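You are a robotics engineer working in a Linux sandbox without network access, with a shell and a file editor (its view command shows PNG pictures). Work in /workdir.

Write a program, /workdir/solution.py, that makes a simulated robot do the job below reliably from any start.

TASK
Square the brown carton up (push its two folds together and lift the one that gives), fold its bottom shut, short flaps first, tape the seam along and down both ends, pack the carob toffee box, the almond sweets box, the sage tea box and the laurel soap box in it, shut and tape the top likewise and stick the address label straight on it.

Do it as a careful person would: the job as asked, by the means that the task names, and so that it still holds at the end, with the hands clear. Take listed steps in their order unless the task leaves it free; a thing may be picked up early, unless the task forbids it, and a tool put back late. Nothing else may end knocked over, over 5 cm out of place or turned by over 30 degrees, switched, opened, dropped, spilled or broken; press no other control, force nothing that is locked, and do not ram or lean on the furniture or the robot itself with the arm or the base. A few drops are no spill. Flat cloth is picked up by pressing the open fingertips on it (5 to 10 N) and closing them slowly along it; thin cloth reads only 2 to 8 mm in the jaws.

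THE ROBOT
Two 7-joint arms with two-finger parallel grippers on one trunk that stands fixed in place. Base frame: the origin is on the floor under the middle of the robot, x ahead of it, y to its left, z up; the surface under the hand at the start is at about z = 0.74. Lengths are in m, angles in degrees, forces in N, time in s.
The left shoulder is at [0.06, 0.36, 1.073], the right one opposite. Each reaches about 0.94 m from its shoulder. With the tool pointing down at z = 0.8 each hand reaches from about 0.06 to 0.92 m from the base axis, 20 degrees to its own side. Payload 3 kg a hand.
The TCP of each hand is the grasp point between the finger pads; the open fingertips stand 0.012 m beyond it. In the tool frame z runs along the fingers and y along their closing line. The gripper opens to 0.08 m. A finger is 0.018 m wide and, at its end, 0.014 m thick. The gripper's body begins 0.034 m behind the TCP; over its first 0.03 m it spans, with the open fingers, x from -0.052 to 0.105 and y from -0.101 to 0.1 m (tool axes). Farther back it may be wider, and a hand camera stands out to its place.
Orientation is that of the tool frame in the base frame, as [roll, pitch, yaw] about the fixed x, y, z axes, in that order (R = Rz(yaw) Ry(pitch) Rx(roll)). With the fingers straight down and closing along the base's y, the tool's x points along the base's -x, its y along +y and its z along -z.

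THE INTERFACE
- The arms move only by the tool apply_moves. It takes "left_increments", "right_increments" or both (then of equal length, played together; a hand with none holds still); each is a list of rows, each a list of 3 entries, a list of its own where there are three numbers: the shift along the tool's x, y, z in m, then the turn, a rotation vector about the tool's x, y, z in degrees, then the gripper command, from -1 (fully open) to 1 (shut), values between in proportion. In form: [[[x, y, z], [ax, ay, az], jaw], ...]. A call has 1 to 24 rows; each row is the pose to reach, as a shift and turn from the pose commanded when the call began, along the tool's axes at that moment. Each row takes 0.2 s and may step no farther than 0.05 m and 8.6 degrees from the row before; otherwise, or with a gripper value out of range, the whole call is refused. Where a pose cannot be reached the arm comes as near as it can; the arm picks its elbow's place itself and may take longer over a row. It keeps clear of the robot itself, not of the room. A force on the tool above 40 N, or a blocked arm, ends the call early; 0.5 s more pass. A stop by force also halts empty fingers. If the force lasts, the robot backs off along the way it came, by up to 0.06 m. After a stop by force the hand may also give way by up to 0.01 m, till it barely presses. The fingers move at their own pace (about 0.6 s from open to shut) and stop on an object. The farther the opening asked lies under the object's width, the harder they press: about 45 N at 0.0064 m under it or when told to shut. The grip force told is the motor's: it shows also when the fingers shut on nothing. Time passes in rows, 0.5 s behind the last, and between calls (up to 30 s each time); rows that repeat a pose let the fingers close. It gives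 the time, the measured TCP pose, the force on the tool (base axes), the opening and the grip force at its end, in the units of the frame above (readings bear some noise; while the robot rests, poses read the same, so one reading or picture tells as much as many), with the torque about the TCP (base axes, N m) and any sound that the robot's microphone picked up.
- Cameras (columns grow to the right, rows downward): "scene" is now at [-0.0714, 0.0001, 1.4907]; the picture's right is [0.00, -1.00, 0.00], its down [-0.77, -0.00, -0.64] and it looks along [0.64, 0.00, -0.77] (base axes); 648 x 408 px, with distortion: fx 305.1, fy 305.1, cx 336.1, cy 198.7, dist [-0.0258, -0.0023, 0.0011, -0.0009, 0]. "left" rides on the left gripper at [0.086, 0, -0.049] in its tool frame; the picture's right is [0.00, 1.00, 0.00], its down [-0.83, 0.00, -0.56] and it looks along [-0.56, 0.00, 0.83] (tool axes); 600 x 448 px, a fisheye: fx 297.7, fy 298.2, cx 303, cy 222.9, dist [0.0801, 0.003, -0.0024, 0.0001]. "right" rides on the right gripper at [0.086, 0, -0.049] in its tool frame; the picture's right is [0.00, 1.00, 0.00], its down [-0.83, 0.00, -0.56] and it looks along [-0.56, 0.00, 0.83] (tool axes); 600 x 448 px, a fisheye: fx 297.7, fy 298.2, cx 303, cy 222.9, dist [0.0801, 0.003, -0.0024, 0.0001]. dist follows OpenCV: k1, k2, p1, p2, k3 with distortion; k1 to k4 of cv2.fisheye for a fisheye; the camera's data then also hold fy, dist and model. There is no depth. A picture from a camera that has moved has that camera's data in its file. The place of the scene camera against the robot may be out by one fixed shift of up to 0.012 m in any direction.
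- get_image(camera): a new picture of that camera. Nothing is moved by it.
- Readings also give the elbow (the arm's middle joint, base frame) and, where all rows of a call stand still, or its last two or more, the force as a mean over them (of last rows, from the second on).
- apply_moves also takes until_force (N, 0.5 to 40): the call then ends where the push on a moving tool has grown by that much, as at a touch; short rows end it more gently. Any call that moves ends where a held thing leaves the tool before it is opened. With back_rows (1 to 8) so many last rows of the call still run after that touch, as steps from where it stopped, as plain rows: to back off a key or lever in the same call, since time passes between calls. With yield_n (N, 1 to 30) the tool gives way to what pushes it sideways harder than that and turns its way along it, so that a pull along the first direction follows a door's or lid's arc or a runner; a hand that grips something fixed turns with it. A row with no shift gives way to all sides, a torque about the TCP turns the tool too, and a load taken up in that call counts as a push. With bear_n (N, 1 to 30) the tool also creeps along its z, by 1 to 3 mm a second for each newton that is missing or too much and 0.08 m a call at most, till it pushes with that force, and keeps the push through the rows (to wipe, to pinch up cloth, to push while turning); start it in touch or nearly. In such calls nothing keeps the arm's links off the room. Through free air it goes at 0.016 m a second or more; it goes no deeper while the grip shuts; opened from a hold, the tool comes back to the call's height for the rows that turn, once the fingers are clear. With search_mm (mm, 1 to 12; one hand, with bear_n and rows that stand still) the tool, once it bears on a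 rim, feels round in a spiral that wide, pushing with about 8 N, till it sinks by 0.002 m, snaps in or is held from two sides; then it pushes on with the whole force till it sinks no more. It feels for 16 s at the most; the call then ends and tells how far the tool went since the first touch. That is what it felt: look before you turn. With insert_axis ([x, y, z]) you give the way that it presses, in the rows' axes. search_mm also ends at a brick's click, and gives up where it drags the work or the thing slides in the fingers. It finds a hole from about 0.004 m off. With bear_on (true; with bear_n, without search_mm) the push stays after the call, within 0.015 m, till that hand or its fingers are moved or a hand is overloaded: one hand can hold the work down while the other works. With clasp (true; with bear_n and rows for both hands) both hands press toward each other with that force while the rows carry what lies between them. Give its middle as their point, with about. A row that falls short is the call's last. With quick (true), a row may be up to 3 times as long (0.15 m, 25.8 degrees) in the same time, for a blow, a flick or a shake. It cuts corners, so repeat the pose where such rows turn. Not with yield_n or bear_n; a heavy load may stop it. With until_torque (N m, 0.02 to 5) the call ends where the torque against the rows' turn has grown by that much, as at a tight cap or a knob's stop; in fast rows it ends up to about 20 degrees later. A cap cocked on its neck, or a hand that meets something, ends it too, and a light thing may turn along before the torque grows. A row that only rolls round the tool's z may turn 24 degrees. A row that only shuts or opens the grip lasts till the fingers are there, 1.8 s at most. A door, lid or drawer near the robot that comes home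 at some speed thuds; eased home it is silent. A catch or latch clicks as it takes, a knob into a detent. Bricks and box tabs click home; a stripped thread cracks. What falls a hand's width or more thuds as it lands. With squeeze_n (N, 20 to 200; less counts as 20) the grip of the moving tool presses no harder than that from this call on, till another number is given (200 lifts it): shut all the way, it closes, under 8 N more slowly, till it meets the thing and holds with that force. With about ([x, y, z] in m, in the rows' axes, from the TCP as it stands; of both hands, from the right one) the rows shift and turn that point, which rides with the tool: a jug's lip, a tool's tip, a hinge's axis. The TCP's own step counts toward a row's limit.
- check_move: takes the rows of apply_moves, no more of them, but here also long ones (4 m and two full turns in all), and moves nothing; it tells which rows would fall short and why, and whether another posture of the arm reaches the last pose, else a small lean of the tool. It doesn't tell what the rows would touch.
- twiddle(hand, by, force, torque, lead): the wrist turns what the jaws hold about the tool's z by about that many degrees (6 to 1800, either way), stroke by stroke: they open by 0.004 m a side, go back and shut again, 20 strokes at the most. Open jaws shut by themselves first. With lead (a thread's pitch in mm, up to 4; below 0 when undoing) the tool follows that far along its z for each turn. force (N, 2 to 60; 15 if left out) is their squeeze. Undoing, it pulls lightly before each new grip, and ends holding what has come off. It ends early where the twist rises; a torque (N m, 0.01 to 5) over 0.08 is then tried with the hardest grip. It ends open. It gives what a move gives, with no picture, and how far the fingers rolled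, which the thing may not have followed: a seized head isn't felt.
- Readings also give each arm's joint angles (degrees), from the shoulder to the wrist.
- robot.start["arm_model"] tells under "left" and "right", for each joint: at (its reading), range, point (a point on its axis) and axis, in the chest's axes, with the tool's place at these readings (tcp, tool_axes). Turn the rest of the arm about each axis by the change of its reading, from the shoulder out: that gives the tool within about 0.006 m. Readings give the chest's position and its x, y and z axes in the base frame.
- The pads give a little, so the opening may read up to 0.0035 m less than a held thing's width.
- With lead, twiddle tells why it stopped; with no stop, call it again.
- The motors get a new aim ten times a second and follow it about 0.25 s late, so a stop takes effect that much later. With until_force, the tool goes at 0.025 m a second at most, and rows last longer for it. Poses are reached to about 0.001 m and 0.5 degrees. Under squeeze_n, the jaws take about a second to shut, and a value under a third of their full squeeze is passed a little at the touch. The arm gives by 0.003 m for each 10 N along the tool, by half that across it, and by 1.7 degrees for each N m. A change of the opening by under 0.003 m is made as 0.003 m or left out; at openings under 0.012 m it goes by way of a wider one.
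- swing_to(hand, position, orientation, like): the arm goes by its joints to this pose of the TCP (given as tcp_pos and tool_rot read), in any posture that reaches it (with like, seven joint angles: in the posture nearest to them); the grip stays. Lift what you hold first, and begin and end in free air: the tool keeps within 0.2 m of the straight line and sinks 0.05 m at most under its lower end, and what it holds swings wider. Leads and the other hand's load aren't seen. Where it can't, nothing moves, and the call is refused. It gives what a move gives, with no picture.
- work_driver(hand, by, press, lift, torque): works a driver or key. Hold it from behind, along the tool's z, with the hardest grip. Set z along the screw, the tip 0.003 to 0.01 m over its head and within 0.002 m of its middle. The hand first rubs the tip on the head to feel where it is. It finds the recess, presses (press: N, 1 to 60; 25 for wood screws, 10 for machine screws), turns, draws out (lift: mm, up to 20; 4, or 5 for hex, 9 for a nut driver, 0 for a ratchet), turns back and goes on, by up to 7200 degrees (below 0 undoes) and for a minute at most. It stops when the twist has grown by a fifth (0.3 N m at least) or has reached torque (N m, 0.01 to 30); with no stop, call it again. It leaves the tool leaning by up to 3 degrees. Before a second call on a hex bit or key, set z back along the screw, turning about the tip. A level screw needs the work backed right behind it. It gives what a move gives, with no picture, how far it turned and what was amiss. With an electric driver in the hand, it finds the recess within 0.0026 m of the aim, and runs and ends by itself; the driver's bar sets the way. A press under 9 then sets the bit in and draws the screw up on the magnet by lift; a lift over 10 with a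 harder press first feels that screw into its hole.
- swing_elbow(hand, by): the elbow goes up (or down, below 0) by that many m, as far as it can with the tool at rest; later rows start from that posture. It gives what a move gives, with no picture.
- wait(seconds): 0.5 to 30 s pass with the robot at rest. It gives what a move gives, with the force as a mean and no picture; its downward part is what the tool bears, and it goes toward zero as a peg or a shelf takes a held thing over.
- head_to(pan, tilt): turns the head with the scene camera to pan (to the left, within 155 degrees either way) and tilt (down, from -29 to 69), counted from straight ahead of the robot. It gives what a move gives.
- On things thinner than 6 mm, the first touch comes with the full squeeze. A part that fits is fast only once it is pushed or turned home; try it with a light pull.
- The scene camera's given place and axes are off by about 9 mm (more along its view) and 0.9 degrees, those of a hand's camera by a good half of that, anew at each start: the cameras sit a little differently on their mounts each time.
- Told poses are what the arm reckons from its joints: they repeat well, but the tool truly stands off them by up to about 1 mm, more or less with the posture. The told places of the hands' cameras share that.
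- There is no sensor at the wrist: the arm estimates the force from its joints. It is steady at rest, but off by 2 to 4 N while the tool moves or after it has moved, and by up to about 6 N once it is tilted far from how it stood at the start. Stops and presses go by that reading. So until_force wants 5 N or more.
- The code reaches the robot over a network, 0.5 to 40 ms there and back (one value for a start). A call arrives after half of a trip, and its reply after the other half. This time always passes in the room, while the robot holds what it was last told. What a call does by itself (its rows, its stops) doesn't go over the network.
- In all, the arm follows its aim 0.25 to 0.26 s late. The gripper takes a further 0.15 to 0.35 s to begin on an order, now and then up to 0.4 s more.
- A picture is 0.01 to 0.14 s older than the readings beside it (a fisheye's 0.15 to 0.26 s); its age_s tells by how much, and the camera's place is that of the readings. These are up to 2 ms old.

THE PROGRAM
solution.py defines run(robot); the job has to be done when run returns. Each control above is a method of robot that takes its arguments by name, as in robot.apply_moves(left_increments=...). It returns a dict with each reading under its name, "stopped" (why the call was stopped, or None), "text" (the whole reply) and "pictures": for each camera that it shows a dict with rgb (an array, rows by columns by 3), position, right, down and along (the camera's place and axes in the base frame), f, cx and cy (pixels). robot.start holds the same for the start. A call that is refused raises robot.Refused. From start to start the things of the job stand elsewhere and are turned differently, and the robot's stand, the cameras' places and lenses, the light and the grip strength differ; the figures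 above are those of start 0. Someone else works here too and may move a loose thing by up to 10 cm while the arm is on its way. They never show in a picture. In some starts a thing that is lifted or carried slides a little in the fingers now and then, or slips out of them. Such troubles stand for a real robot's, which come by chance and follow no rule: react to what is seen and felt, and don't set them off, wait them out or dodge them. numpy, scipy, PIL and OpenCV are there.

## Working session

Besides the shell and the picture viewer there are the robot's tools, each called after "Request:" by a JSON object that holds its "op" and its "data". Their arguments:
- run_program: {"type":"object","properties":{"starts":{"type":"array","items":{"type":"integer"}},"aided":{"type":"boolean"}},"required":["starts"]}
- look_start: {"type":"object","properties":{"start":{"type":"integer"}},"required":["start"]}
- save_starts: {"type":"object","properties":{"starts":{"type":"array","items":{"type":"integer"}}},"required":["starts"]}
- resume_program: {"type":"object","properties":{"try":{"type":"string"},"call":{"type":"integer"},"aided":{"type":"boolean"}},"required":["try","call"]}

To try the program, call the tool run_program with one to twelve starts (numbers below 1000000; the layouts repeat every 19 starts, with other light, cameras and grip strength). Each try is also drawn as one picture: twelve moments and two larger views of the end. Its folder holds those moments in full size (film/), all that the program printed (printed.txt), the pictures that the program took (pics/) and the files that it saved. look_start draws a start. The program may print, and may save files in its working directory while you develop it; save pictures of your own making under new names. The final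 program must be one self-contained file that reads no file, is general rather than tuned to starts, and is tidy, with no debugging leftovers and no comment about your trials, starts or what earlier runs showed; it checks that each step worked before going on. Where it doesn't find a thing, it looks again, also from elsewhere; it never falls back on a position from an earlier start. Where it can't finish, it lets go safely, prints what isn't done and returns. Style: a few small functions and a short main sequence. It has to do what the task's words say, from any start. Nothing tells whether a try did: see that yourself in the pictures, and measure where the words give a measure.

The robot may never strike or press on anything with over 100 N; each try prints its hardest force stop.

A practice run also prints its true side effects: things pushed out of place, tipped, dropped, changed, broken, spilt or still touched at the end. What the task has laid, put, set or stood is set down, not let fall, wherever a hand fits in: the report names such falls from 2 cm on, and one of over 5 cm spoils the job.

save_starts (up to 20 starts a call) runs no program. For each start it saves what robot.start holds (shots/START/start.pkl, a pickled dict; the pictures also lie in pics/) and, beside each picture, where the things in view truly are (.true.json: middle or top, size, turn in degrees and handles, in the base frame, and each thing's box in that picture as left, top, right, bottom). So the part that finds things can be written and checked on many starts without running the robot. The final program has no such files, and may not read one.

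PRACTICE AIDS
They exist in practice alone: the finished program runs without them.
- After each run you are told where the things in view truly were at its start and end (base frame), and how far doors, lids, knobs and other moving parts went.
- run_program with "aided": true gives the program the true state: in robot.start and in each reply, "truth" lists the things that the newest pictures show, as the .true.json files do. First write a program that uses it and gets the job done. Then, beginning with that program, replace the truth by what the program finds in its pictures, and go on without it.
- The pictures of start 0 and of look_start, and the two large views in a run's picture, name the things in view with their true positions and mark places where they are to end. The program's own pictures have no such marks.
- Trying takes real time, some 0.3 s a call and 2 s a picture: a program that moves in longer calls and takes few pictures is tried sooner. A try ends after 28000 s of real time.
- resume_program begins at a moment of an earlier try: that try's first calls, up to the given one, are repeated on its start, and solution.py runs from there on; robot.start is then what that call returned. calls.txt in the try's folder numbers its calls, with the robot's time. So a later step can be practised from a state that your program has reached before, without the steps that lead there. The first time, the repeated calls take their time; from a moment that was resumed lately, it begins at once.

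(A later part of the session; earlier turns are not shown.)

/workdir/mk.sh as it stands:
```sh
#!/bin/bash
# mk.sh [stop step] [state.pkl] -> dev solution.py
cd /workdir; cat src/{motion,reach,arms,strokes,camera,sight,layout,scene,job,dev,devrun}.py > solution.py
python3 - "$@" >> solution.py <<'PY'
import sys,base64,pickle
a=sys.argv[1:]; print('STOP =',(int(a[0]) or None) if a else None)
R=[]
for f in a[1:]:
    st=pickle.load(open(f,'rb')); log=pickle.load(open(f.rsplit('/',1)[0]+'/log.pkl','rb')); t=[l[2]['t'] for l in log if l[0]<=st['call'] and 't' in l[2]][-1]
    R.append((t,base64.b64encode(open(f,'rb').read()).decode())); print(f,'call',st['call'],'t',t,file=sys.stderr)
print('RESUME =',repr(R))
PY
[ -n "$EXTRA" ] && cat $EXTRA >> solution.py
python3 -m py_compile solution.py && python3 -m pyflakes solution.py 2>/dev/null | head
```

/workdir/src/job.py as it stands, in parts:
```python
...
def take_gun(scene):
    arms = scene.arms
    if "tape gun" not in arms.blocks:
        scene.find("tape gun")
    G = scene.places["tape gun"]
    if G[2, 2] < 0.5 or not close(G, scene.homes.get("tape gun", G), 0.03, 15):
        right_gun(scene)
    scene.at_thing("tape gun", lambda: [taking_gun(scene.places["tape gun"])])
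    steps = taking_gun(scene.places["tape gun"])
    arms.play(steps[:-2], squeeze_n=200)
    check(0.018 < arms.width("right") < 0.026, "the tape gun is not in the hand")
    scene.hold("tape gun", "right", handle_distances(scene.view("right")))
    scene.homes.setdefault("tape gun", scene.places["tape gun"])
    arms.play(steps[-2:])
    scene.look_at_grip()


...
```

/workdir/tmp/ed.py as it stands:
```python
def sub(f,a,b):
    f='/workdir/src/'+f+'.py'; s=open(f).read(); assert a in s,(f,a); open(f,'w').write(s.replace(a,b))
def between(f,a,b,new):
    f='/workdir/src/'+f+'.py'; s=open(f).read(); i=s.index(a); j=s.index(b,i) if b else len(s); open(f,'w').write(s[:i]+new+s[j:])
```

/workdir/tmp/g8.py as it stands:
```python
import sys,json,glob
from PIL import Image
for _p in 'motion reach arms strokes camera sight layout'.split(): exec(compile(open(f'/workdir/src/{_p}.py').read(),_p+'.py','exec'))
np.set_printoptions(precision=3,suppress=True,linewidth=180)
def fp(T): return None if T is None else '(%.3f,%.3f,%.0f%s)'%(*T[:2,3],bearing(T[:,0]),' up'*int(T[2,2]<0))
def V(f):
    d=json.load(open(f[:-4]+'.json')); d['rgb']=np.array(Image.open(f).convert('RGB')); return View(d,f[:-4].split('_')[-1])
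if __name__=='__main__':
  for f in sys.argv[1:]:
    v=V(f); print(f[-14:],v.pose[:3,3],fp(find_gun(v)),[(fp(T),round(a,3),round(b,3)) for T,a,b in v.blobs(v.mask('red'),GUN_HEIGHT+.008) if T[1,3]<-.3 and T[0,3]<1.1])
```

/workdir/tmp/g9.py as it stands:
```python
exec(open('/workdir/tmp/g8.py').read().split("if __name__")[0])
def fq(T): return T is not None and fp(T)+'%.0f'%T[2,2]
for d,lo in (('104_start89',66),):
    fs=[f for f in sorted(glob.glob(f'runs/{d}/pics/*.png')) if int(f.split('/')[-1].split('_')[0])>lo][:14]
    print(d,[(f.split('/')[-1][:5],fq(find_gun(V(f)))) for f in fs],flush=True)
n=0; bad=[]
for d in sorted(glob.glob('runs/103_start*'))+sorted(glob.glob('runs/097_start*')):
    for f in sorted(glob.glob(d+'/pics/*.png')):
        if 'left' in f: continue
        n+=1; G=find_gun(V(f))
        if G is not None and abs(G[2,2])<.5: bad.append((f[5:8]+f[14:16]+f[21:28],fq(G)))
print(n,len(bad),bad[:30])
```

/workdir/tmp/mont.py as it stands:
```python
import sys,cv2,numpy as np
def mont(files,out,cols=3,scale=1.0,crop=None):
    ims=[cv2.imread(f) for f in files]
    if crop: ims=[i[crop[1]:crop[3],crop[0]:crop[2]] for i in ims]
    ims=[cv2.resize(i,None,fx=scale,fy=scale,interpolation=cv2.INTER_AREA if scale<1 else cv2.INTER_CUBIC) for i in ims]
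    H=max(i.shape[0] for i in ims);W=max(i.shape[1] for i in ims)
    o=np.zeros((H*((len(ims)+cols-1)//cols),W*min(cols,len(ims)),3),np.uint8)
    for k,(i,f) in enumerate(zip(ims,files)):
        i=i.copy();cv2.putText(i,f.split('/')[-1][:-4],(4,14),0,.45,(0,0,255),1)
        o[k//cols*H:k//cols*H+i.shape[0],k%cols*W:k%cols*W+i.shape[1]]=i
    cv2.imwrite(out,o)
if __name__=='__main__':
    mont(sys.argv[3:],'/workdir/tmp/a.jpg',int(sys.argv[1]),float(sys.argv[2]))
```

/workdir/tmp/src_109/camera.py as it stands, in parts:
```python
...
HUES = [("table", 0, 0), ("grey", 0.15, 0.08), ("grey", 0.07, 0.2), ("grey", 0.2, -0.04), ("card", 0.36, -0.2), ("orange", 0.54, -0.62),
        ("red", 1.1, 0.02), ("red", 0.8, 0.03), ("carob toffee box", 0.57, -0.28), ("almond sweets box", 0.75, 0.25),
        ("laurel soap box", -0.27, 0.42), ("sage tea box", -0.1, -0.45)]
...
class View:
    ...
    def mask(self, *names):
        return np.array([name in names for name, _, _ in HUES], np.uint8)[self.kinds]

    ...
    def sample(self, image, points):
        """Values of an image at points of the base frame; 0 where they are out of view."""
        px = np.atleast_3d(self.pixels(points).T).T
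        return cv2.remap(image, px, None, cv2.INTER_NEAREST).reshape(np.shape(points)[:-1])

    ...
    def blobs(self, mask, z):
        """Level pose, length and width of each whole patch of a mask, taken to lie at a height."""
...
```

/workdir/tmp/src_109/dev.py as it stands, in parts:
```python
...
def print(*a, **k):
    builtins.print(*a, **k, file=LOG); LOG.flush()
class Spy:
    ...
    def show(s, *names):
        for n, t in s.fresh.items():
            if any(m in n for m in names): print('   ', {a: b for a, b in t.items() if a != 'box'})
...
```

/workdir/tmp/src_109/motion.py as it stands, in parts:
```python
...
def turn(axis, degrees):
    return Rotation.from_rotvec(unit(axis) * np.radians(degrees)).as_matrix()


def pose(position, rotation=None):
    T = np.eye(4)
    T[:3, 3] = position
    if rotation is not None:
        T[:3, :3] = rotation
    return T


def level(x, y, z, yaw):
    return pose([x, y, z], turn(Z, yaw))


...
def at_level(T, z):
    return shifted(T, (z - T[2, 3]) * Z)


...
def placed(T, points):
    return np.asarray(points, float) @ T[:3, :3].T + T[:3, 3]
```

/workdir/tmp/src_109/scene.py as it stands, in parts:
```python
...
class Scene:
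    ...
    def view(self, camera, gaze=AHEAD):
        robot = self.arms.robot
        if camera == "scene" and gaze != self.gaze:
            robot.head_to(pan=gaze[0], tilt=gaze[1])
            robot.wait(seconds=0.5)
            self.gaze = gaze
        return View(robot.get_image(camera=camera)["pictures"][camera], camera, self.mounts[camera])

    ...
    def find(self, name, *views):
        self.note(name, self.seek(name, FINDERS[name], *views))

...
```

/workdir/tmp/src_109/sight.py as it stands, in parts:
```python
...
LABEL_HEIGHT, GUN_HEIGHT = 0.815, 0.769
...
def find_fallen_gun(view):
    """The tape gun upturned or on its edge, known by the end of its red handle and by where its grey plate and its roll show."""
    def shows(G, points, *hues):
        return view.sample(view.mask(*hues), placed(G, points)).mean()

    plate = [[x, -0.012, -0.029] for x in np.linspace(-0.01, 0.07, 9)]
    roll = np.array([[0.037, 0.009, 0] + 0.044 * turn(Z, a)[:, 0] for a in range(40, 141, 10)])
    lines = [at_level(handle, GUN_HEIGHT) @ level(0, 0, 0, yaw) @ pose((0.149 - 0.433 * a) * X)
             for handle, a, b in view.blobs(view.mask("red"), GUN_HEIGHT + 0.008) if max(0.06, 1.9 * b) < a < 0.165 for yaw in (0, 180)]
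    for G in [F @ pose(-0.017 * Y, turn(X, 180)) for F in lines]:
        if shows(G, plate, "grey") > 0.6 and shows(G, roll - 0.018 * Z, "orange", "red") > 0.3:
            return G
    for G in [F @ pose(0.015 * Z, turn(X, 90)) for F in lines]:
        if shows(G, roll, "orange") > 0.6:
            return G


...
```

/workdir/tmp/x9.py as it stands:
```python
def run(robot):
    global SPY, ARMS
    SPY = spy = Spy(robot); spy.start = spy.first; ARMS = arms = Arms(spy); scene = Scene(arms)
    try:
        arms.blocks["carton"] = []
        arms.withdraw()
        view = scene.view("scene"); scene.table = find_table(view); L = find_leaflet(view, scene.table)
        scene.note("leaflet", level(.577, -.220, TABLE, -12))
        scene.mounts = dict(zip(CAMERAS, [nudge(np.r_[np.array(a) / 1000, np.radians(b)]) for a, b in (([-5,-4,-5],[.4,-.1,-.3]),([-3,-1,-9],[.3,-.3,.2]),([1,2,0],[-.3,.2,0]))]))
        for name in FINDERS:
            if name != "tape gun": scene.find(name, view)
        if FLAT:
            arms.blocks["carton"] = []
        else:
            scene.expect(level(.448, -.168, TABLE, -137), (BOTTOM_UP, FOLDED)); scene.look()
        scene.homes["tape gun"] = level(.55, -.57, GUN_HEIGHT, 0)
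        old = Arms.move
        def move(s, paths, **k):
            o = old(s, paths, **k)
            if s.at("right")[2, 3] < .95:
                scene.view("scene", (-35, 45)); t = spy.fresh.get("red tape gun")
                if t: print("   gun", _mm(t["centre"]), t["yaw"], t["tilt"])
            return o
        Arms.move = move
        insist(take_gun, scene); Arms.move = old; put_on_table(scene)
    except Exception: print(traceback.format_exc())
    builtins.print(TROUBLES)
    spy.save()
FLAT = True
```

```bash
cd /workdir && cat > tmp/lg.sh <<'E'
#!/bin/bash
grep -v "pic \|wait\|head_" $1/log.txt | sed -E 's/ [bflr][btw]-?[0-9]+\.[0-9]//g' | cut -c1-${4:-200} | sed -n $2,$3p
E
chmod +x tmp/lg.sh; tmp/lg.sh runs/112_start90 10 70; cat tmp/sa.txt
```

```text
  note tape g (0.482,-0.507,-99) err[-11 15] 1.2
#8 236s apply L[0.480 0.510 1.160] F[-0.2 0.2 1.4] w80
#9 237s apply R[0.480 -0.512 1.137] F[0.3 -0.6 0.3] w80
  WITHDRAW [] []
#10 239s apply R[0.483 -0.588 1.060] F[-0.9 0.3 -1.2] w80
  ready 3 / 4 3.62 r0l0 0s
  note tape g (0.482,-0.508,-99) err[-11 14] 0.9
#14 254s apply R[0.482 -0.588 1.137] F[-0.8 -1.4 -0.7] w62 
#15 260s swing R[0.507 -0.461 1.137] F[-0.4 -1.8 -1.5] w62
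#16 261s apply R[0.506 -0.461 0.995] F[0.2 -0.4 0.3] w62
  enter right True dq [-2  0  2  0  0  0  0] [-20 -18   7 128   2  70  85]
  ready 0 / 1 3.17 r2l0 0s
#19 264s apply R[0.506 -0.461 0.864] F[-0.3 -1.3 -1.1] w62
   gun [493 -522 769] -100.0 180
#23 268s apply R[0.506 -0.461 0.825] F[0.3 -0.4 0.1] w62
   gun [493 -522 769] -100.0 180
#25 271s apply R[0.506 -0.461 0.774] F[0.2 -0.2 0.2] w62
   gun [493 -522 769] -100.0 180
#27 273s apply R[0.506 -0.461 0.774] F[0.7 -0.6 0.6] w23
   gun [483 -519 769] -95.0 180
#29 279s apply R[0.472 -0.608 0.777] F[0.0 1.1 -0.7] w22
   gun [527 -637 770] -11.0 179
#31 284s apply R[0.514 -0.784 0.777] F[0.0 0.1 -1.8] w22 
   gun [554 -736 770] 67.0 179
#33 285s apply R[0.517 -0.791 0.777] F[-0.1 0.5 -0.6] w22 
   gun [554 -741 770] 70.0 179
#35 286s apply R[0.517 -0.791 0.775] F[-0.2 -1.4 0.5] w60 
   gun [552 -743 767] 70.0 176
#37 288s apply R[0.517 -0.791 0.825] F[0.9 -0.5 -1.6] w60 
   gun [552 -743 767] 70.0 176
#39 290s apply R[0.517 -0.790 1.001] F[-0.2 -0.9 -0.9] w60 
  note tape g (0.550,-0.743,70) err[-2 0] 0.1
#42 296s apply R[0.551 -0.663 1.060] F[0.1 -1.9 -1.1] w60 
  ready 1 / 4 3.60 l0r0 0s
  note tape g (0.552,-0.735,70) err[0 8] -0.0
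#45 299s apply R[0.551 -0.664 1.137] F[0.3 -0.9 -2.0] w60 
#46 304s swing R[0.508 -0.805 1.137] F[-0.1 -0.7 -0.9] w60 
#47 305s apply R[0.509 -0.805 0.983] F[-0.1 -1.0 -0.4] w60 
  enter right True dq [-2  0  2  0 -1  0  1] [ -20   15  -29   92    7   76 -119]
  ready 0 / 1 3.40 r2l0 0s
  note tape g (0.550,-0.743,70) err[-2 -0] 0.3
#50 308s apply R[0.493 -0.852 0.853] F[0.7 -0.2 -0.1] w60 
   gun [552 -743 767] 70.0 176
#52 309s apply R[0.492 -0.852 0.814] F[0.2 0.6 -0.3] w60 
   gun [552 -743 767] 70.0 176
#54 312s apply R[0.493 -0.852 0.763] F[-0.1 -0.7 1.2] w60 
   gun [552 -743 767] 70.0 176
#56 314s apply R[0.493 -0.852 0.763] F[1.1 -0.8 1.0] w22 
   gun [552 -743 767] 70.0 176
#58 320s apply R[0.493 -0.852 0.952] F[0.7 -0.1 -4.0] w22 
#59 323s apply R[0.493 -0.852 1.070] F[0.0 -1.8 -5.8] w22 
#60 329s apply R[0.619 -0.680 1.070] F[-1.8 -1.6 -4.0] w22 
#61 333s apply R[0.650 -0.637 1.040] F[-1.0 -2.2 -4.2] w22 
#62 338s apply R[0.557 -0.715 0.976] F[-1.2 -1.7 2.6] w22 
#63 343s apply R[0.488 -0.774 0.876] F[1.4 -1.4 -1.3] w22 
   gun [575 -679 824] 40.0 23
#65 348s apply R[0.461 -0.796 0.774] F[0.5 -0.4 -1.1] w22 
   gun [556 -694 772] 40.0 1
#67 349s apply R[0.462 -0.796 0.774] F[0.1 -1.0 -0.6] w60 
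   gun [556 -695 769] 40.0 0
#69 351s apply R[0.462 -0.796 0.824] F[-0.7 -0.5 -2.1] w60 
1 take (0.680,-0.896,-20) (0.550,-0.650,70)
1 up (0.640,-0.525,-94) (0.550,-0.650,70)
2 up (0.341,-0.458,25) (0.550,-0.650,70)
2 up (0.392,-0.524,-29) (0.550,-0.650,70)
4 up (0.346,-0.425,18) (0.550,-0.650,70)
4 up (0.554,-0.404,-30) (0.550,-0.650,70)
4 up (0.421,-0.428,-40) (0.550,-0.650,70)
5 up (0.392,-0.478,-76) (0.550,-0.650,70)
5 up (0.460,-0.528,-101) (0.550,-0.650,70)
5 up (0.335,-0.395,-94) (0.550,-0.750,0)
6 up (0.763,-0.736,79) (0.550,-0.650,70)
6 up (0.516,-0.504,-44) (0.550,-0.650,70)
8 up (0.511,-0.497,-51) (0.550,-0.650,70)
9 up (0.403,-0.334,-20) (0.550,-0.550,70)
10 up (0.351,-0.468,-14) (0.550,-0.650,70)
10 up (0.547,-0.516,-83) (0.550,-0.650,70)
10 up (0.587,-0.394,-17) (0.550,-0.650,70)
11 up (0.486,-0.423,-5) (0.550,-0.650,70)
13 up (0.590,-0.324,17) NONE
14 up (0.395,-0.458,-3) (0.550,-0.750,0)
14 up (0.507,-0.599,-116) (0.550,-0.750,35)
```

```bash
cd /workdir && export OMP_NUM_THREADS=1; F=$(ls runs/112_start90/pics/*right.png | tail -n +2 | head -4); echo $F; python3 tmp/g8.py $F; python3 tmp/mont.py 2 0.9 $F
```

```text
runs/112_start90/pics/217_right.png runs/112_start90/pics/240_right.png runs/112_start90/pics/243_right.png runs/112_start90/pics/249_right.png
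/217_right.png [ 0.519 -0.376  1.044] None [('(0.172,-1.093,63)', np.float64(0.116), np.float64(0.014)), ('(0.138,-1.035,86)', np.float64(0.053), np.float64(0.015)), ('(-0.254,-0.976,-143)', np.float64(0.28), np.float64(0.018)), ('(0.454,-0.565,80)', np.float64(0.062), np.float64(0.022)), ('(0.528,-0.443,81)', np.float64(0.135), np.float64(0.026))]
/240_right.png [ 0.487 -0.871  1.05 ] (0.548,-0.734,70 up) [('(0.595,-0.705,70)', np.float64(0.065), np.float64(0.023)), ('(0.502,-0.816,70)', np.float64(0.131), np.float64(0.023))]
/243_right.png [ 0.551 -0.577  1.109] (0.558,-0.738,70 up) [('(-0.467,-1.523,-137)', np.float64(0.312), np.float64(0.015)), ('(-0.274,-1.344,-136)', np.float64(0.136), np.float64(0.01)), ('(-0.032,-1.389,53)', np.float64(0.72), np.float64(0.041)), ('(0.507,-0.830,70)', np.float64(0.105), np.float64(0.024)), ('(0.599,-0.732,71)', np.float64(0.06), np.float64(0.023))]
/249_right.png [ 0.478 -0.885  1.032] (0.548,-0.735,71 up) [('(0.596,-0.703,69)', np.float64(0.065), np.float64(0.022)), ('(0.502,-0.815,71)', np.float64(0.134), np.float64(0.024))]
```

View /workdir/tmp/a.jpg

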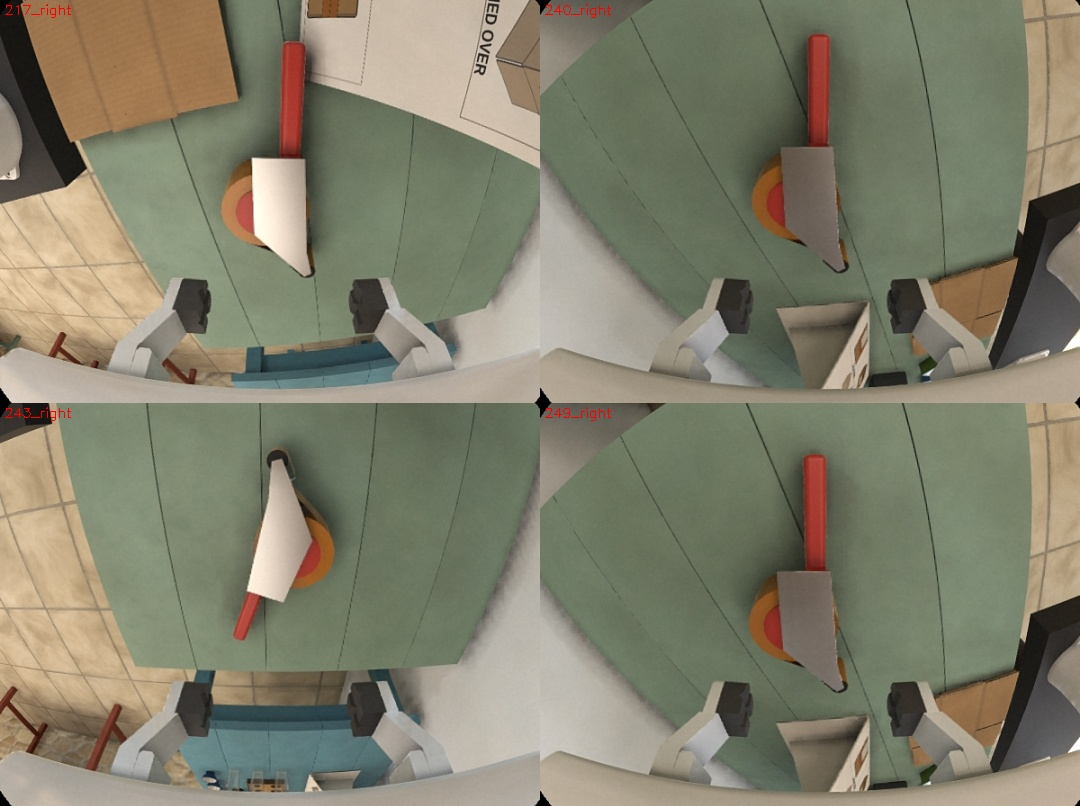

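```bash
cd /workdir && export OMP_NUM_THREADS=1; python3 - <<'E'
exec(open('/workdir/tmp/g8.py').read().split("if __name__")[0])
v=V('runs/112_start90/pics/217_right.png')
for r in range(185,260,15): print(HUES[v.kinds[r,315]][0],v.light[r,315].round(2),v.rgb[r,315],HUES[v.kinds[r,258]][0])
E
cat > tmp/e.py <<'E'
exec(open('tmp/ed.py').read())
between('sight','def find_fallen_gun','def find_gun','''def find_fallen_gun(view):
    """The tape gun upturned or on its edge, known by the end of its red handle and by where its shiny plate and its roll show."""
    def shows(G, points, mask):
        return view.sample(mask, placed(G, points)).mean()

    plate = [[x, -0.012, -0.029] for x in np.linspace(-0.01, 0.07, 9)]
    roll = np.array([[0.037, 0.009, 0] + 0.044 * turn(Z, a)[:, 0] for a in range(40, 141, 10)])
    lines = [at_level(handle, GUN_HEIGHT) @ level(0, 0, 0, yaw) @ pose((0.149 - 0.433 * a) * X)
             for handle, a, b in view.blobs(view.mask("red"), GUN_HEIGHT + 0.008) if max(0.06, 1.9 * b) < a < 0.165 for yaw in (0, 180)]
    for G in [F @ pose(-0.017 * Y, turn(X, 180)) for F in lines]:
        if shows(G, plate, view.mask("grey") | (view.light > 0.35)) > 0.6 and shows(G, roll - 0.018 * Z, view.mask("orange", "red")) > 0.3:
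            return G
    for G in [F @ pose(0.015 * Z, turn(X, 90)) for F in lines]:
        if shows(G, roll, view.mask("orange")) > 0.6:
            return G


''')
E
python3 tmp/e.py; python3 tmp/g8.py $(ls runs/112_start90/pics/*right.png | head -5) $(ls runs/111_start90/pics/*right.png | head -14) | cut -c1-70
```

```text
grey 0.39 [206.307 191.258 173.889] table
grey 0.42 [214.197 197.863 180.592] card
grey 0.45 [223.08  204.308 187.669] card
grey 0.49 [229.54  212.337 195.2  ] card
grey 0.51 [235.336 217.397 199.645] card
/210_right.png [ 0.483 -0.673  1.109] None [('(0.521,-0.420,80)', np.f
/217_right.png [ 0.519 -0.376  1.044] None [('(0.172,-1.093,63)', np.f
/240_right.png [ 0.487 -0.871  1.05 ] (0.548,-0.734,70 up) [('(0.595,-
/243_right.png [ 0.551 -0.577  1.109] (0.558,-0.738,70 up) [('(-0.467,
/249_right.png [ 0.478 -0.885  1.032] (0.548,-0.735,71 up) [('(0.596,-
/156_right.png [ 0.531 -0.664  1.109] (0.545,-0.523,-64 up) [('(0.516,
/163_right.png [ 0.38  -0.41   0.936] (0.550,-0.509,-60 up) [('(0.520,
/175_right.png [ 0.433 -0.484  0.935] (0.551,-0.517,-61 up) [('(0.519,
/178_right.png [ 0.548 -0.685  1.109] (0.551,-0.518,-62 up) [('(0.517,
/183_right.png [ 0.678 -0.584  0.937] (0.569,-0.527,-58 up) [('(0.522,
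/195_right.png [ 0.608 -0.634  0.934] (0.503,-0.538,-95 up) [('(0.528,
/201_right.png [ 0.481 -0.674  1.109] None [('(0.521,-0.420,80)', np.f
/209_right.png [ 0.477 -0.785  0.936] None []
/221_right.png [ 0.477 -0.685  0.936] None []
/227_right.png [ 0.472 -0.597  1.11 ] None [('(0.502,-0.340,85)', np.f
/235_right.png [ 0.466 -0.707  0.937] None []
/247_right.png [ 0.468 -0.606  0.937] None [('(0.465,-0.436,124)', np.
/253_right.png [ 0.48  -0.561  1.108] None [('(0.481,-0.304,102)', np.
/258_right.png [ 0.472 -0.243  1.032] None [('(0.121,-1.032,67)', np.f
```

```bash
cd /workdir && export OMP_NUM_THREADS=1; cat > tmp/e.py <<'E'
exec(open('tmp/ed.py').read())
sub('sight','''    def shows(G, points, mask):
        return view.sample(mask, placed(G, points)).mean()''','''    def shows(G, points, *hues):
        return view.sample(view.mask(*hues), placed(G, points)).mean()''')
sub('sight','its shiny plate','its grey plate')
sub('sight','''shows(G, plate, view.mask("grey") | (view.light > 0.35)) > 0.6 and shows(G, roll - 0.018 * Z, view.mask("orange", "red")) > 0.3''','''shows(G, plate, "grey") > 0.6 and shows(G, roll - 0.018 * Z, "orange", "red", "card") > 0.3''')
sub('sight','shows(G, roll, view.mask("orange"))','shows(G, roll, "orange")')
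E
python3 tmp/e.py; python3 tmp/g8.py $(ls runs/112_start90/pics/*right.png | head -5) $(ls runs/111_start90/pics/*right.png | head -14) | cut -c1-70; sed -i 's/abs(G\[2,2\])<.5: bad/G[2,2]<.5: bad/' tmp/g9.py; python3 tmp/g9.py; tail -n +22 tmp/sa.txt
```

```text
/210_right.png [ 0.483 -0.673  1.109] None [('(0.521,-0.420,80)', np.f
/217_right.png [ 0.519 -0.376  1.044] (0.496,-0.529,-99 up) [('(0.172,
/240_right.png [ 0.487 -0.871  1.05 ] (0.548,-0.734,70 up) [('(0.595,-
/243_right.png [ 0.551 -0.577  1.109] (0.558,-0.738,70 up) [('(-0.467,
/249_right.png [ 0.478 -0.885  1.032] (0.548,-0.735,71 up) [('(0.596,-
/156_right.png [ 0.531 -0.664  1.109] (0.545,-0.523,-64 up) [('(0.516,
/163_right.png [ 0.38  -0.41   0.936] (0.550,-0.509,-60 up) [('(0.520,
/175_right.png [ 0.433 -0.484  0.935] (0.551,-0.517,-61 up) [('(0.519,
/178_right.png [ 0.548 -0.685  1.109] (0.551,-0.518,-62 up) [('(0.517,
/183_right.png [ 0.678 -0.584  0.937] (0.475,-0.315,122 up) [('(0.522,
/195_right.png [ 0.608 -0.634  0.934] (0.503,-0.538,-95 up) [('(0.528,
/201_right.png [ 0.481 -0.674  1.109] None [('(0.521,-0.420,80)', np.f
/209_right.png [ 0.477 -0.785  0.936] None []
/221_right.png [ 0.477 -0.685  0.936] None []
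/227_right.png [ 0.472 -0.597  1.11 ] None [('(0.502,-0.340,85)', np.f
/235_right.png [ 0.466 -0.707  0.937] None []
/247_right.png [ 0.468 -0.606  0.937] None [('(0.465,-0.436,124)', np.
/253_right.png [ 0.48  -0.561  1.108] None [('(0.481,-0.304,102)', np.
/258_right.png [ 0.472 -0.243  1.032] None [('(0.121,-1.032,67)', np.f
104_start89 [('068_r', False), ('071_r', False), ('080_s', '(0.764,-0.279,10 up)-1'), ('089_s', '(0.776,-0.294,10 up)-1'), ('093_s', '(0.775,-0.296,10 up)-1'), ('096_s', '(0.580,-0.321,13)0'), ('099_s', '(0.565,-0.306,15)0'), ('102_s', '(0.786,-0.300,8 up)-1'), ('105_l', '(0.577,-0.300,10)0'), ('109_l', False), ('112_r', '(0.751,-0.273,12 up)-1'), ('116_r', '(0.574,-0.300,23)0'), ('119_r', '(0.573,-0.302,27)0'), ('129_s', '(0.776,-0.295,10 up)-1')]
2474 72 [('10390/361_sc', '(0.475,-0.841,125 up)-1'), ('10390/365_sc', '(0.475,-0.842,125 up)-1'), ('10390/371_sc', '(0.485,-0.858,124 up)-1'), ('10390/374_sc', '(0.467,-0.840,125 up)-1'), ('10390/386_ri', '(0.487,-0.845,124 up)-1'), ('10390/394_sc', '(0.476,-0.842,125 up)-1'), ('10390/398_sc', '(0.476,-0.842,125 up)-1'), ('10390/404_sc', '(0.484,-0.859,125 up)-1'), ('10390/407_sc', '(0.468,-0.841,125 up)-1'), ('10390/419_ri', '(0.486,-0.844,124 up)-1'), ('10390/427_sc', '(0.475,-0.842,125 up)-1'), ('10390/431_sc', '(0.478,-0.842,124 up)-1'), ('10390/437_sc', '(0.482,-0.857,125 up)-1'), ('10390/440_sc', '(0.466,-0.839,125 up)-1'), ('10390/452_ri', '(0.486,-0.845,125 up)-1'), ('10390/460_sc', '(0.474,-0.841,126 up)-1'), ('10390/464_sc', '(0.474,-0.842,126 up)-1'), ('10390/470_sc', '(0.484,-0.859,125 up)-1'), ('10390/473_sc', '(0.466,-0.840,126 up)-1'), ('10390/485_ri', '(0.486,-0.845,125 up)-1'), ('10390/493_sc', '(0.476,-0.842,125 up)-1'), ('10390/497_sc', '(0.477,-0.842,125 up)-1'), ('10390/503_sc', '(0.485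,-0.860,124 up)-1'), ('10390/506_sc', '(0.467,-0.841,125 up)-1'), ('10390/518_ri', '(0.487,-0.844,124 up)-1'), ('10390/526_sc', '(0.475,-0.840,125 up)-1'), ('10390/530_sc', '(0.477,-0.840,125 up)-1'), ('10390/536_sc', '(0.482,-0.858,125 up)-1'), ('10390/539_sc', '(0.467,-0.842,126 up)-1'), ('10390/551_ri', '(0.487,-0.845,124 up)-1')]
14 up (0.644,-0.677,-110) (0.550,-0.750,35)
16 take (0.545,-0.417,-116) (0.550,-0.550,70)
16 up (0.545,-0.417,-116) (0.550,-0.550,70)
17 up (0.520,-0.509,-36) (0.550,-0.750,0)
17 up (0.441,-0.592,-97) (0.550,-0.650,70)
17 up (0.731,-0.869,-174) NONE
17 up (0.570,-0.432,-10) NONE
```

```bash
cd /workdir && export OMP_NUM_THREADS=1; cat > tmp/e.py <<'E'
exec(open('tmp/ed.py').read())
sub('sight','''shows(G, roll - 0.018 * Z, "orange", "red", "card") > 0.3''','''shows(G, np.vstack([roll, hub]) - 0.018 * Z, "orange", "red") > 0.3''')
sub('sight','''    roll = np.array([[0.037, 0.009, 0] + 0.044 * turn(Z, a)[:, 0] for a in range(40, 141, 10)])''','''    roll, hub = ([[0.037, 0.009, 0] + radius * turn(Z, a)[:, 0] for a in range(40, 141, 10)] for radius in (0.044, 0.026))''')
E
python3 tmp/e.py; python3 tmp/g8.py $(ls runs/112_start90/pics/*right.png | head -5) $(ls runs/111_start90/pics/*right.png | head -14) | cut -c1-70; sed -i "s/if 'left' in f: continue/if 'left' in f or ('103_start90' in f and int(f.split('\/')[-1][:3])>390): continue/; s/bad\[:30\]/bad[:50]/" tmp/g9.py; python3 tmp/g9.py
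```

```text
/210_right.png [ 0.483 -0.673  1.109] (0.487,-0.514,-100 up) [('(0.521
/217_right.png [ 0.519 -0.376  1.044] (0.496,-0.529,-99 up) [('(0.172,
/240_right.png [ 0.487 -0.871  1.05 ] (0.548,-0.734,70 up) [('(0.595,-
/243_right.png [ 0.551 -0.577  1.109] (0.558,-0.738,70 up) [('(-0.467,
/249_right.png [ 0.478 -0.885  1.032] (0.548,-0.735,71 up) [('(0.596,-
/156_right.png [ 0.531 -0.664  1.109] (0.545,-0.523,-64 up) [('(0.516,
/163_right.png [ 0.38  -0.41   0.936] (0.550,-0.509,-60 up) [('(0.520,
/175_right.png [ 0.433 -0.484  0.935] (0.551,-0.517,-61 up) [('(0.519,
/178_right.png [ 0.548 -0.685  1.109] (0.551,-0.518,-62 up) [('(0.517,
/183_right.png [ 0.678 -0.584  0.937] (0.569,-0.527,-58 up) [('(0.522,
/195_right.png [ 0.608 -0.634  0.934] (0.503,-0.538,-95 up) [('(0.528,
/201_right.png [ 0.481 -0.674  1.109] (0.487,-0.514,-100 up) [('(0.521
/209_right.png [ 0.477 -0.785  0.936] None []
/221_right.png [ 0.477 -0.685  0.936] None []
/227_right.png [ 0.472 -0.597  1.11 ] (0.476,-0.438,-95 up) [('(0.502,
/235_right.png [ 0.466 -0.707  0.937] None []
/247_right.png [ 0.468 -0.606  0.937] None [('(0.465,-0.436,124)', np.
/253_right.png [ 0.48  -0.561  1.108] (0.486,-0.409,-78 up) [('(0.481,
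/258_right.png [ 0.472 -0.243  1.032] (0.497,-0.409,-78 up) [('(0.121,
104_start89 [('068_r', False), ('071_r', False), ('080_s', '(0.562,-0.304,15)0'), ('089_s', '(0.571,-0.314,14)0'), ('093_s', '(0.570,-0.315,14)0'), ('096_s', '(0.580,-0.321,13)0'), ('099_s', '(0.565,-0.306,15)0'), ('102_s', '(0.575,-0.315,14)0'), ('105_l', '(0.577,-0.300,10)0'), ('109_l', False), ('112_r', '(0.576,-0.302,15)0'), ('116_r', '(0.574,-0.300,23)0'), ('119_r', '(0.573,-0.302,27)0'), ('129_s', '(0.571,-0.316,14)0')]
2439 22 [('10390/361_sc', '(0.475,-0.841,125 up)-1'), ('10390/365_sc', '(0.475,-0.842,125 up)-1'), ('10390/371_sc', '(0.485,-0.858,124 up)-1'), ('10390/374_sc', '(0.467,-0.840,125 up)-1'), ('10390/386_ri', '(0.487,-0.845,124 up)-1'), ('10393/361_ri', '(0.463,-0.669,61 up)-1'), ('10393/366_ri', '(0.468,-0.678,60 up)-1'), ('10395/140_ri', '(0.212,-0.920,-116 up)-1'), ('09774/117_sc', '(0.485,-0.577,129)0'), ('09774/662_sc', '(0.575,-0.501,127)0'), ('09774/663_sc', '(0.574,-0.500,127)0'), ('09775/619_sc', '(1.141,0.004,-1 up)-1'), ('09776/160_ri', '(0.231,-0.920,-115 up)-1'), ('09781/383_sc', '(0.813,-0.574,-44)0'), ('09781/384_sc', '(0.813,-0.574,-43)0'), ('09784/380_ri', '(0.600,-0.647,31 up)-1'), ('09784/414_ri', '(0.590,-0.639,30 up)-1'), ('09784/447_ri', '(0.581,-0.632,28 up)-1'), ('09784/480_ri', '(0.572,-0.623,27 up)-1'), ('09784/513_ri', '(0.564,-0.615,25 up)-1'), ('09784/521_sc', '(0.542,-0.596,21 up)-1'), ('09784/546_ri', '(0.556,-0.607,24 up)-1')]
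```

```bash
cd /workdir && export OMP_NUM_THREADS=1; cat > tmp/e.py <<'E'
exec(open('tmp/ed.py').read())
sub('job','''    if "tape gun" not in arms.blocks:
        scene.find("tape gun")''','''    if "tape gun" not in arms.blocks or scene.places["tape gun"][2, 2] < 0.5:
        scene.find("tape gun")''')
E
python3 tmp/e.py; sed 's/FLAT = True/FLAT = False/; s/level(.55, -.57, GUN_HEIGHT, 0)/level(.472, -.646, GUN_HEIGHT, 10)/; s/        Arms.move = move/        pass/' tmp/x9.py > tmp/x10.py; EXTRA=tmp/x10.py ./mk.sh 0; sed -n '318,330p' runs/103_start90/calls.txt | tr '\n' ';'
```

```text
318 519.1 s apply_moves;319 521.6 s swing_to;320 523.5 s apply_moves;321 526.7 s apply_moves;322 527.8 s apply_moves;323 528.9 s apply_moves;324 529.9 s wait;325 534.6 s apply_moves;326 536.1 s apply_moves;327 536.1 s get_image;328 537.3 s apply_moves;329 540.2 s apply_moves;330 541.2 s wait;
```

Request:
{"op": "resume_program", "data": {"try": "103_start90", "call": 330, "aided": true}}

```text
start 90: the program ran to its end; ended at 626 s after 62 calls; force stops 0; side effects: none; picture: runs/113_start90/film.png
truly, at the start (base frame, m): brown carton middle [0.35, -0.18, 0.742], turned -91.0 degrees; carob toffee box middle [0.302, -0.003, 0.756], turned 175.0 degrees; brown carton inside top [0.31, -0.179, 0.818], turned -91.0 degrees; almond sweets box middle [0.3, 0.11, 0.758], turned 141.0 degrees; sage tea box middle [0.419, -0.008, 0.76], turned -133.0 degrees; laurel soap box middle [0.436, 0.149, 0.755], turned -95.0 degrees; address label middle [0.547, 0.09, 0.815], turned -108.0 degrees; label feeder middle [0.571, 0.083, 0.777], turned -108.0 degrees; brown carton back top flap middle [0.432, -0.33, 0.751], turned to 0.0 degrees (shut 90.0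, open 0.0); leaflet middle [0.674, -0.242, 0.873], turned -102.0 degrees; brown carton back wall middle [0.349, -0.33, 0.751], turned to 178.0 degrees (shut 90.0, open 0.0); brown carton front top flap middle [0.434, -0.18, 0.742], turned to 0.0 degrees (shut 90.0, open 0.0); brown carton left top flap middle [0.43, -0.155, 0.748], turned to 0.0 degrees (shut 90.0, open 0.0); brown carton back bottom flap middle [0.265, -0.329, 0.751], turned to 0.0 degrees (shut 90.0, open 0.0); brown carton left wall middle [0.35, -0.155, 0.748], turned to 2.0 degrees (shut 90.0, open 0.0); red tape gun middle [0.472, -0.646, 0.769], turned 10.0 degrees
truly, at the end (base frame, m): brown carton middle [0.297, -0.047, 0.861], turned -120.0 degrees; carob toffee box middle [0.623, 0.258, 0.756], turned 180.0 degrees; almond sweets box middle [0.36, 0.28, 0.758], turned 0.0 degrees; sage tea box middle [0.502, 0.28, 0.76], turned 180.0 degrees; laurel soap box middle [0.349, 0.159, 0.755], turned -97.0 degrees; address label middle [0.547, 0.09, 0.815], turned -108.0 degrees; red tape gun middle [0.476, -0.645, 0.769], turned 10.0 degrees
truly, parts that move: brown carton back top flap turns from 90 (shut) to 0 (open) degrees: 0 at the start, -1.6 to 6.5 on the way, 1.9 at the end; brown carton back wall turns from 90 (shut) to 0 (open) degrees: 178 at the start, 46.6 to 178 on the way, 92.5 at the end; brown carton front top flap turns from 90 (shut) to 0 (open) degrees: 0 at the start, -1.7 to 2.2 on the way, 0.2 at the end; brown carton left top flap turns from 90 (shut) to 0 (open) degrees: 0 at the start, 0 to 0 on the way, 0 at the end; brown carton back bottom flap turns from 90 (shut) to 0 (open) degrees: 0 at the start, -45.1 to 90.3 on the way, 49.5 at the end; brown carton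 left wall turns from 90 (shut) to 0 (open) degrees: 2 at the start, 2 to 133.4 on the way, 87.5 at the end; brown carton front bottom flap turns from 90 (shut) to 0 (open) degrees: 0 at the start, -45 to 90.3 on the way, 41.9 at the end; brown carton left bottom flap turns from 90 (shut) to 0 (open) degrees: 0 at the start, -0.1 to 107.8 on the way, 88.5 at the end
['the tape gun has slid in the hand']
```

```bash
cd /workdir && tmp/lg.sh runs/113_start90 8 75
```

```text
  note sage t (0.509,0.283,-178) err[7 3] 1.8
  note laurel (0.356,0.162,82) err[7 3] -1.0
  look bottom (0.360,-0.085,-120) [89 35 86 41 86] sh0.90 err[-0 3] yaw0.3 tilt90 bb50 3s
  note tape g (0.499,-0.915,68) 
#11 551s apply L[0.480 0.510 1.159] F[0.2 -0.9 0.4] w80 
#12 552s apply R[0.480 -0.510 1.168] F[-0.3 -0.9 -0.5] w80 
  WITHDRAW [] [0.49, 0.47, 0.9]
#13 555s apply R[0.499 -0.836 1.060] F[-0.9 0.1 -1.2] w80 
  ready 1 / 4 3.58 l0r0 0s
  note tape g (0.512,-0.939,70) err[-2 2] -0.2
#16 561s apply R[0.539 -0.911 0.944] F[-0.5 -0.4 0.3] w60 
  ready 0 / 1 3.29 r0l0 0s
  note tape g (0.512,-0.940,70) err[-2 1] -0.2
#19 564s apply R[0.516 -0.979 0.864] F[0.0 -0.6 0.0] w60 
#20 565s apply R[0.516 -0.979 0.824] F[-1.1 -0.5 0.1] w60 
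#21 568s apply R[0.516 -0.980 0.773] F[-0.5 -0.5 0.7] w60 
#22 570s apply R[0.521 -0.965 0.773] F[-0.6 -2.5 -0.7] w30 
#23 571s apply R[0.521 -0.965 0.773] F[-0.7 -1.8 -0.6] w22 
  grip [41 47 57] true [-27 17 7] ry6
#25 572s apply R[0.521 -0.965 0.813] F[-1.2 0.4 -6.3] w22 
#26 575s apply R[0.521 -0.965 0.969] F[0.2 -0.7 -6.0] w22 
  grip [19 25 43] true [-12 17 43] ry33
  FAILED the tape gun has slid in the hand run:2207 insist:1616 take_gun:1961 look_at_grip:1544 ['3.31 r0l0'] [1.0, 0.49, 0.47, 0.9]
the tape gun has slid in the hand
#28 576s apply L[0.480 0.509 1.158] F[0.4 -1.5 0.5] w80 
#29 577s apply R[0.521 -0.966 0.970] F[-0.4 -1.3 -6.2] w22 
#31 583s apply R[0.452 -0.666 0.970] F[0.5 -0.8 -6.0] w22 
  ready 0 / 1 3.60 l0r0 0s
#33 587s apply R[0.452 -0.667 0.813] F[-1.8 -1.7 0.1] w22 
#34 589s apply R[0.452 -0.667 0.796] F[0.3 -1.1 -3.4] w22  stopped in row 7 (right hand): the force on the tool changed by as much as was asked; the commanded pose now lies on the row's lin
#35 590s apply R[0.452 -0.667 0.796] F[0.3 -0.8 -0.3] w50 
#36 592s apply R[0.452 -0.666 0.846] F[-0.1 -1.0 -2.1] w50 
#37 593s apply R[0.451 -0.666 0.899] F[0.1 -0.9 -2.2] w50 
  note tape g (0.472,-0.644,9) err[-4 0] 0.1
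#40 595s apply L[0.480 0.509 1.158] F[0.9 0.1 1.2] w80 
#41 598s apply R[0.480 -0.509 1.137] F[-1.0 -0.1 -1.1] w50 
  WITHDRAW [] [0.49, 0.47, 0.9]
  LET GO done
#42 600s apply R[0.510 -0.655 0.943] F[0.1 -1.5 -0.7] w60 
  ready 0 / 1 3.61 r0l0 0s
  note tape g (0.474,-0.643,10) err[-2 1] 0.8
#45 602s apply R[0.442 -0.666 0.864] F[-0.7 -0.6 -0.8] w60 
#46 603s apply R[0.443 -0.666 0.823] F[-0.6 -0.3 -0.6] w60 
#47 606s apply R[0.442 -0.666 0.773] F[0.3 -0.3 0.6] w60 
#48 608s apply R[0.457 -0.664 0.773] F[-2.8 -0.9 -0.6] w30 
#49 609s apply R[0.457 -0.664 0.773] F[-1.5 -1.4 -0.9] w22 
  grip [41 47 57] true [-27 16 7] ry6
#51 611s apply R[0.457 -0.663 0.813] F[0.1 -0.1 -5.6] w22 
#52 614s apply R[0.457 -0.664 0.969] F[0.1 -0.5 -5.7] w22 
  grip [40 46 57] true [-27 17 7] ry7
#54 614s apply R[0.452 -0.667 0.970] F[0.8 0.8 -4.9] w22 
  ready 0 / 1 3.61 r0l0 0s
#56 618s apply R[0.452 -0.667 0.812] F[-0.1 0.1 -3.3] w22 
#57 621s apply R[0.452 -0.667 0.773] F[-0.2 -0.2 -1.6] w22 
#58 622s apply R[0.452 -0.666 0.772] F[0.2 -1.8 0.8] w50 
#59 624s apply R[0.452 -0.667 0.822] F[0.6 0.2 -1.3] w50 
#60 625s apply R[0.451 -0.667 0.899] F[-0.3 -0.8 -1.7] w50 
  note tape g (0.472,-0.645,10) err[-4 -0] -0.1
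```

```bash
cd /workdir && export OMP_NUM_THREADS=1; cat mkfinal.sh; ./mkfinal.sh; wc -l solution.py; cp solution.py tmp/final_114.py; rm -rf tmp/src_114; cp -r src tmp/src_114
(python3 tmp/sim.py f 0 1 > tmp/s1.txt 2>&1 &); python3 tmp/sim.py f 13 14 | cut -c1-200; sleep 20; cut -c1-200 tmp/s1.txt; python3 - <<'E'
import ast,builtins,re
s=open('/workdir/solution.py').read(); t=ast.parse(s)
defs=[n.name for n in ast.walk(t) if isinstance(n,(ast.FunctionDef,ast.ClassDef))]+[x.id for n in t.body if isinstance(n,ast.Assign) for tg in n.targets for x in ast.walk(tg) if isinstance(x,ast.Name)]+[a.asname or a.name for n in t.body if isinstance(n,(ast.Import,ast.ImportFrom)) for a in n.names]
print('unused',[d for d in defs if len(re.findall(r'\b'+d+r'\b',s))<2])
stored={n.id for n in ast.walk(t) if isinstance(n,ast.Name) and isinstance(n.ctx,ast.Store)}|{a.arg for n in ast.walk(t) if isinstance(n,ast.arguments) for a in n.args+n.kwonlyargs+[x for x in (n.vararg,n.kwarg) if x]}|set(defs)|set(dir(builtins))|{n.name for n in ast.walk(t) if isinstance(n,ast.ExceptHandler)}
print('undefined',{n.id for n in ast.walk(t) if isinstance(n,ast.Name)}-stored)
E
```

```text
#!/bin/bash
cd /workdir; cat src/{motion,reach,arms,strokes,camera,sight,layout,scene,job,main}.py > solution.py
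python3 -m py_compile solution.py && python3 -m pyflakes solution.py | head; wc solution.py
  2066  13410 104161 solution.py
2066 solution.py
13 ok t855 cpu50 n2 k8  
14 ok t877 cpu55 n2 k7  
0 ok t764 cpu43 n0 k6  
1 ok t823 cpu56 n1 k7  
unused ['run']
undefined set()
python3.13: No module named pyflakes
```

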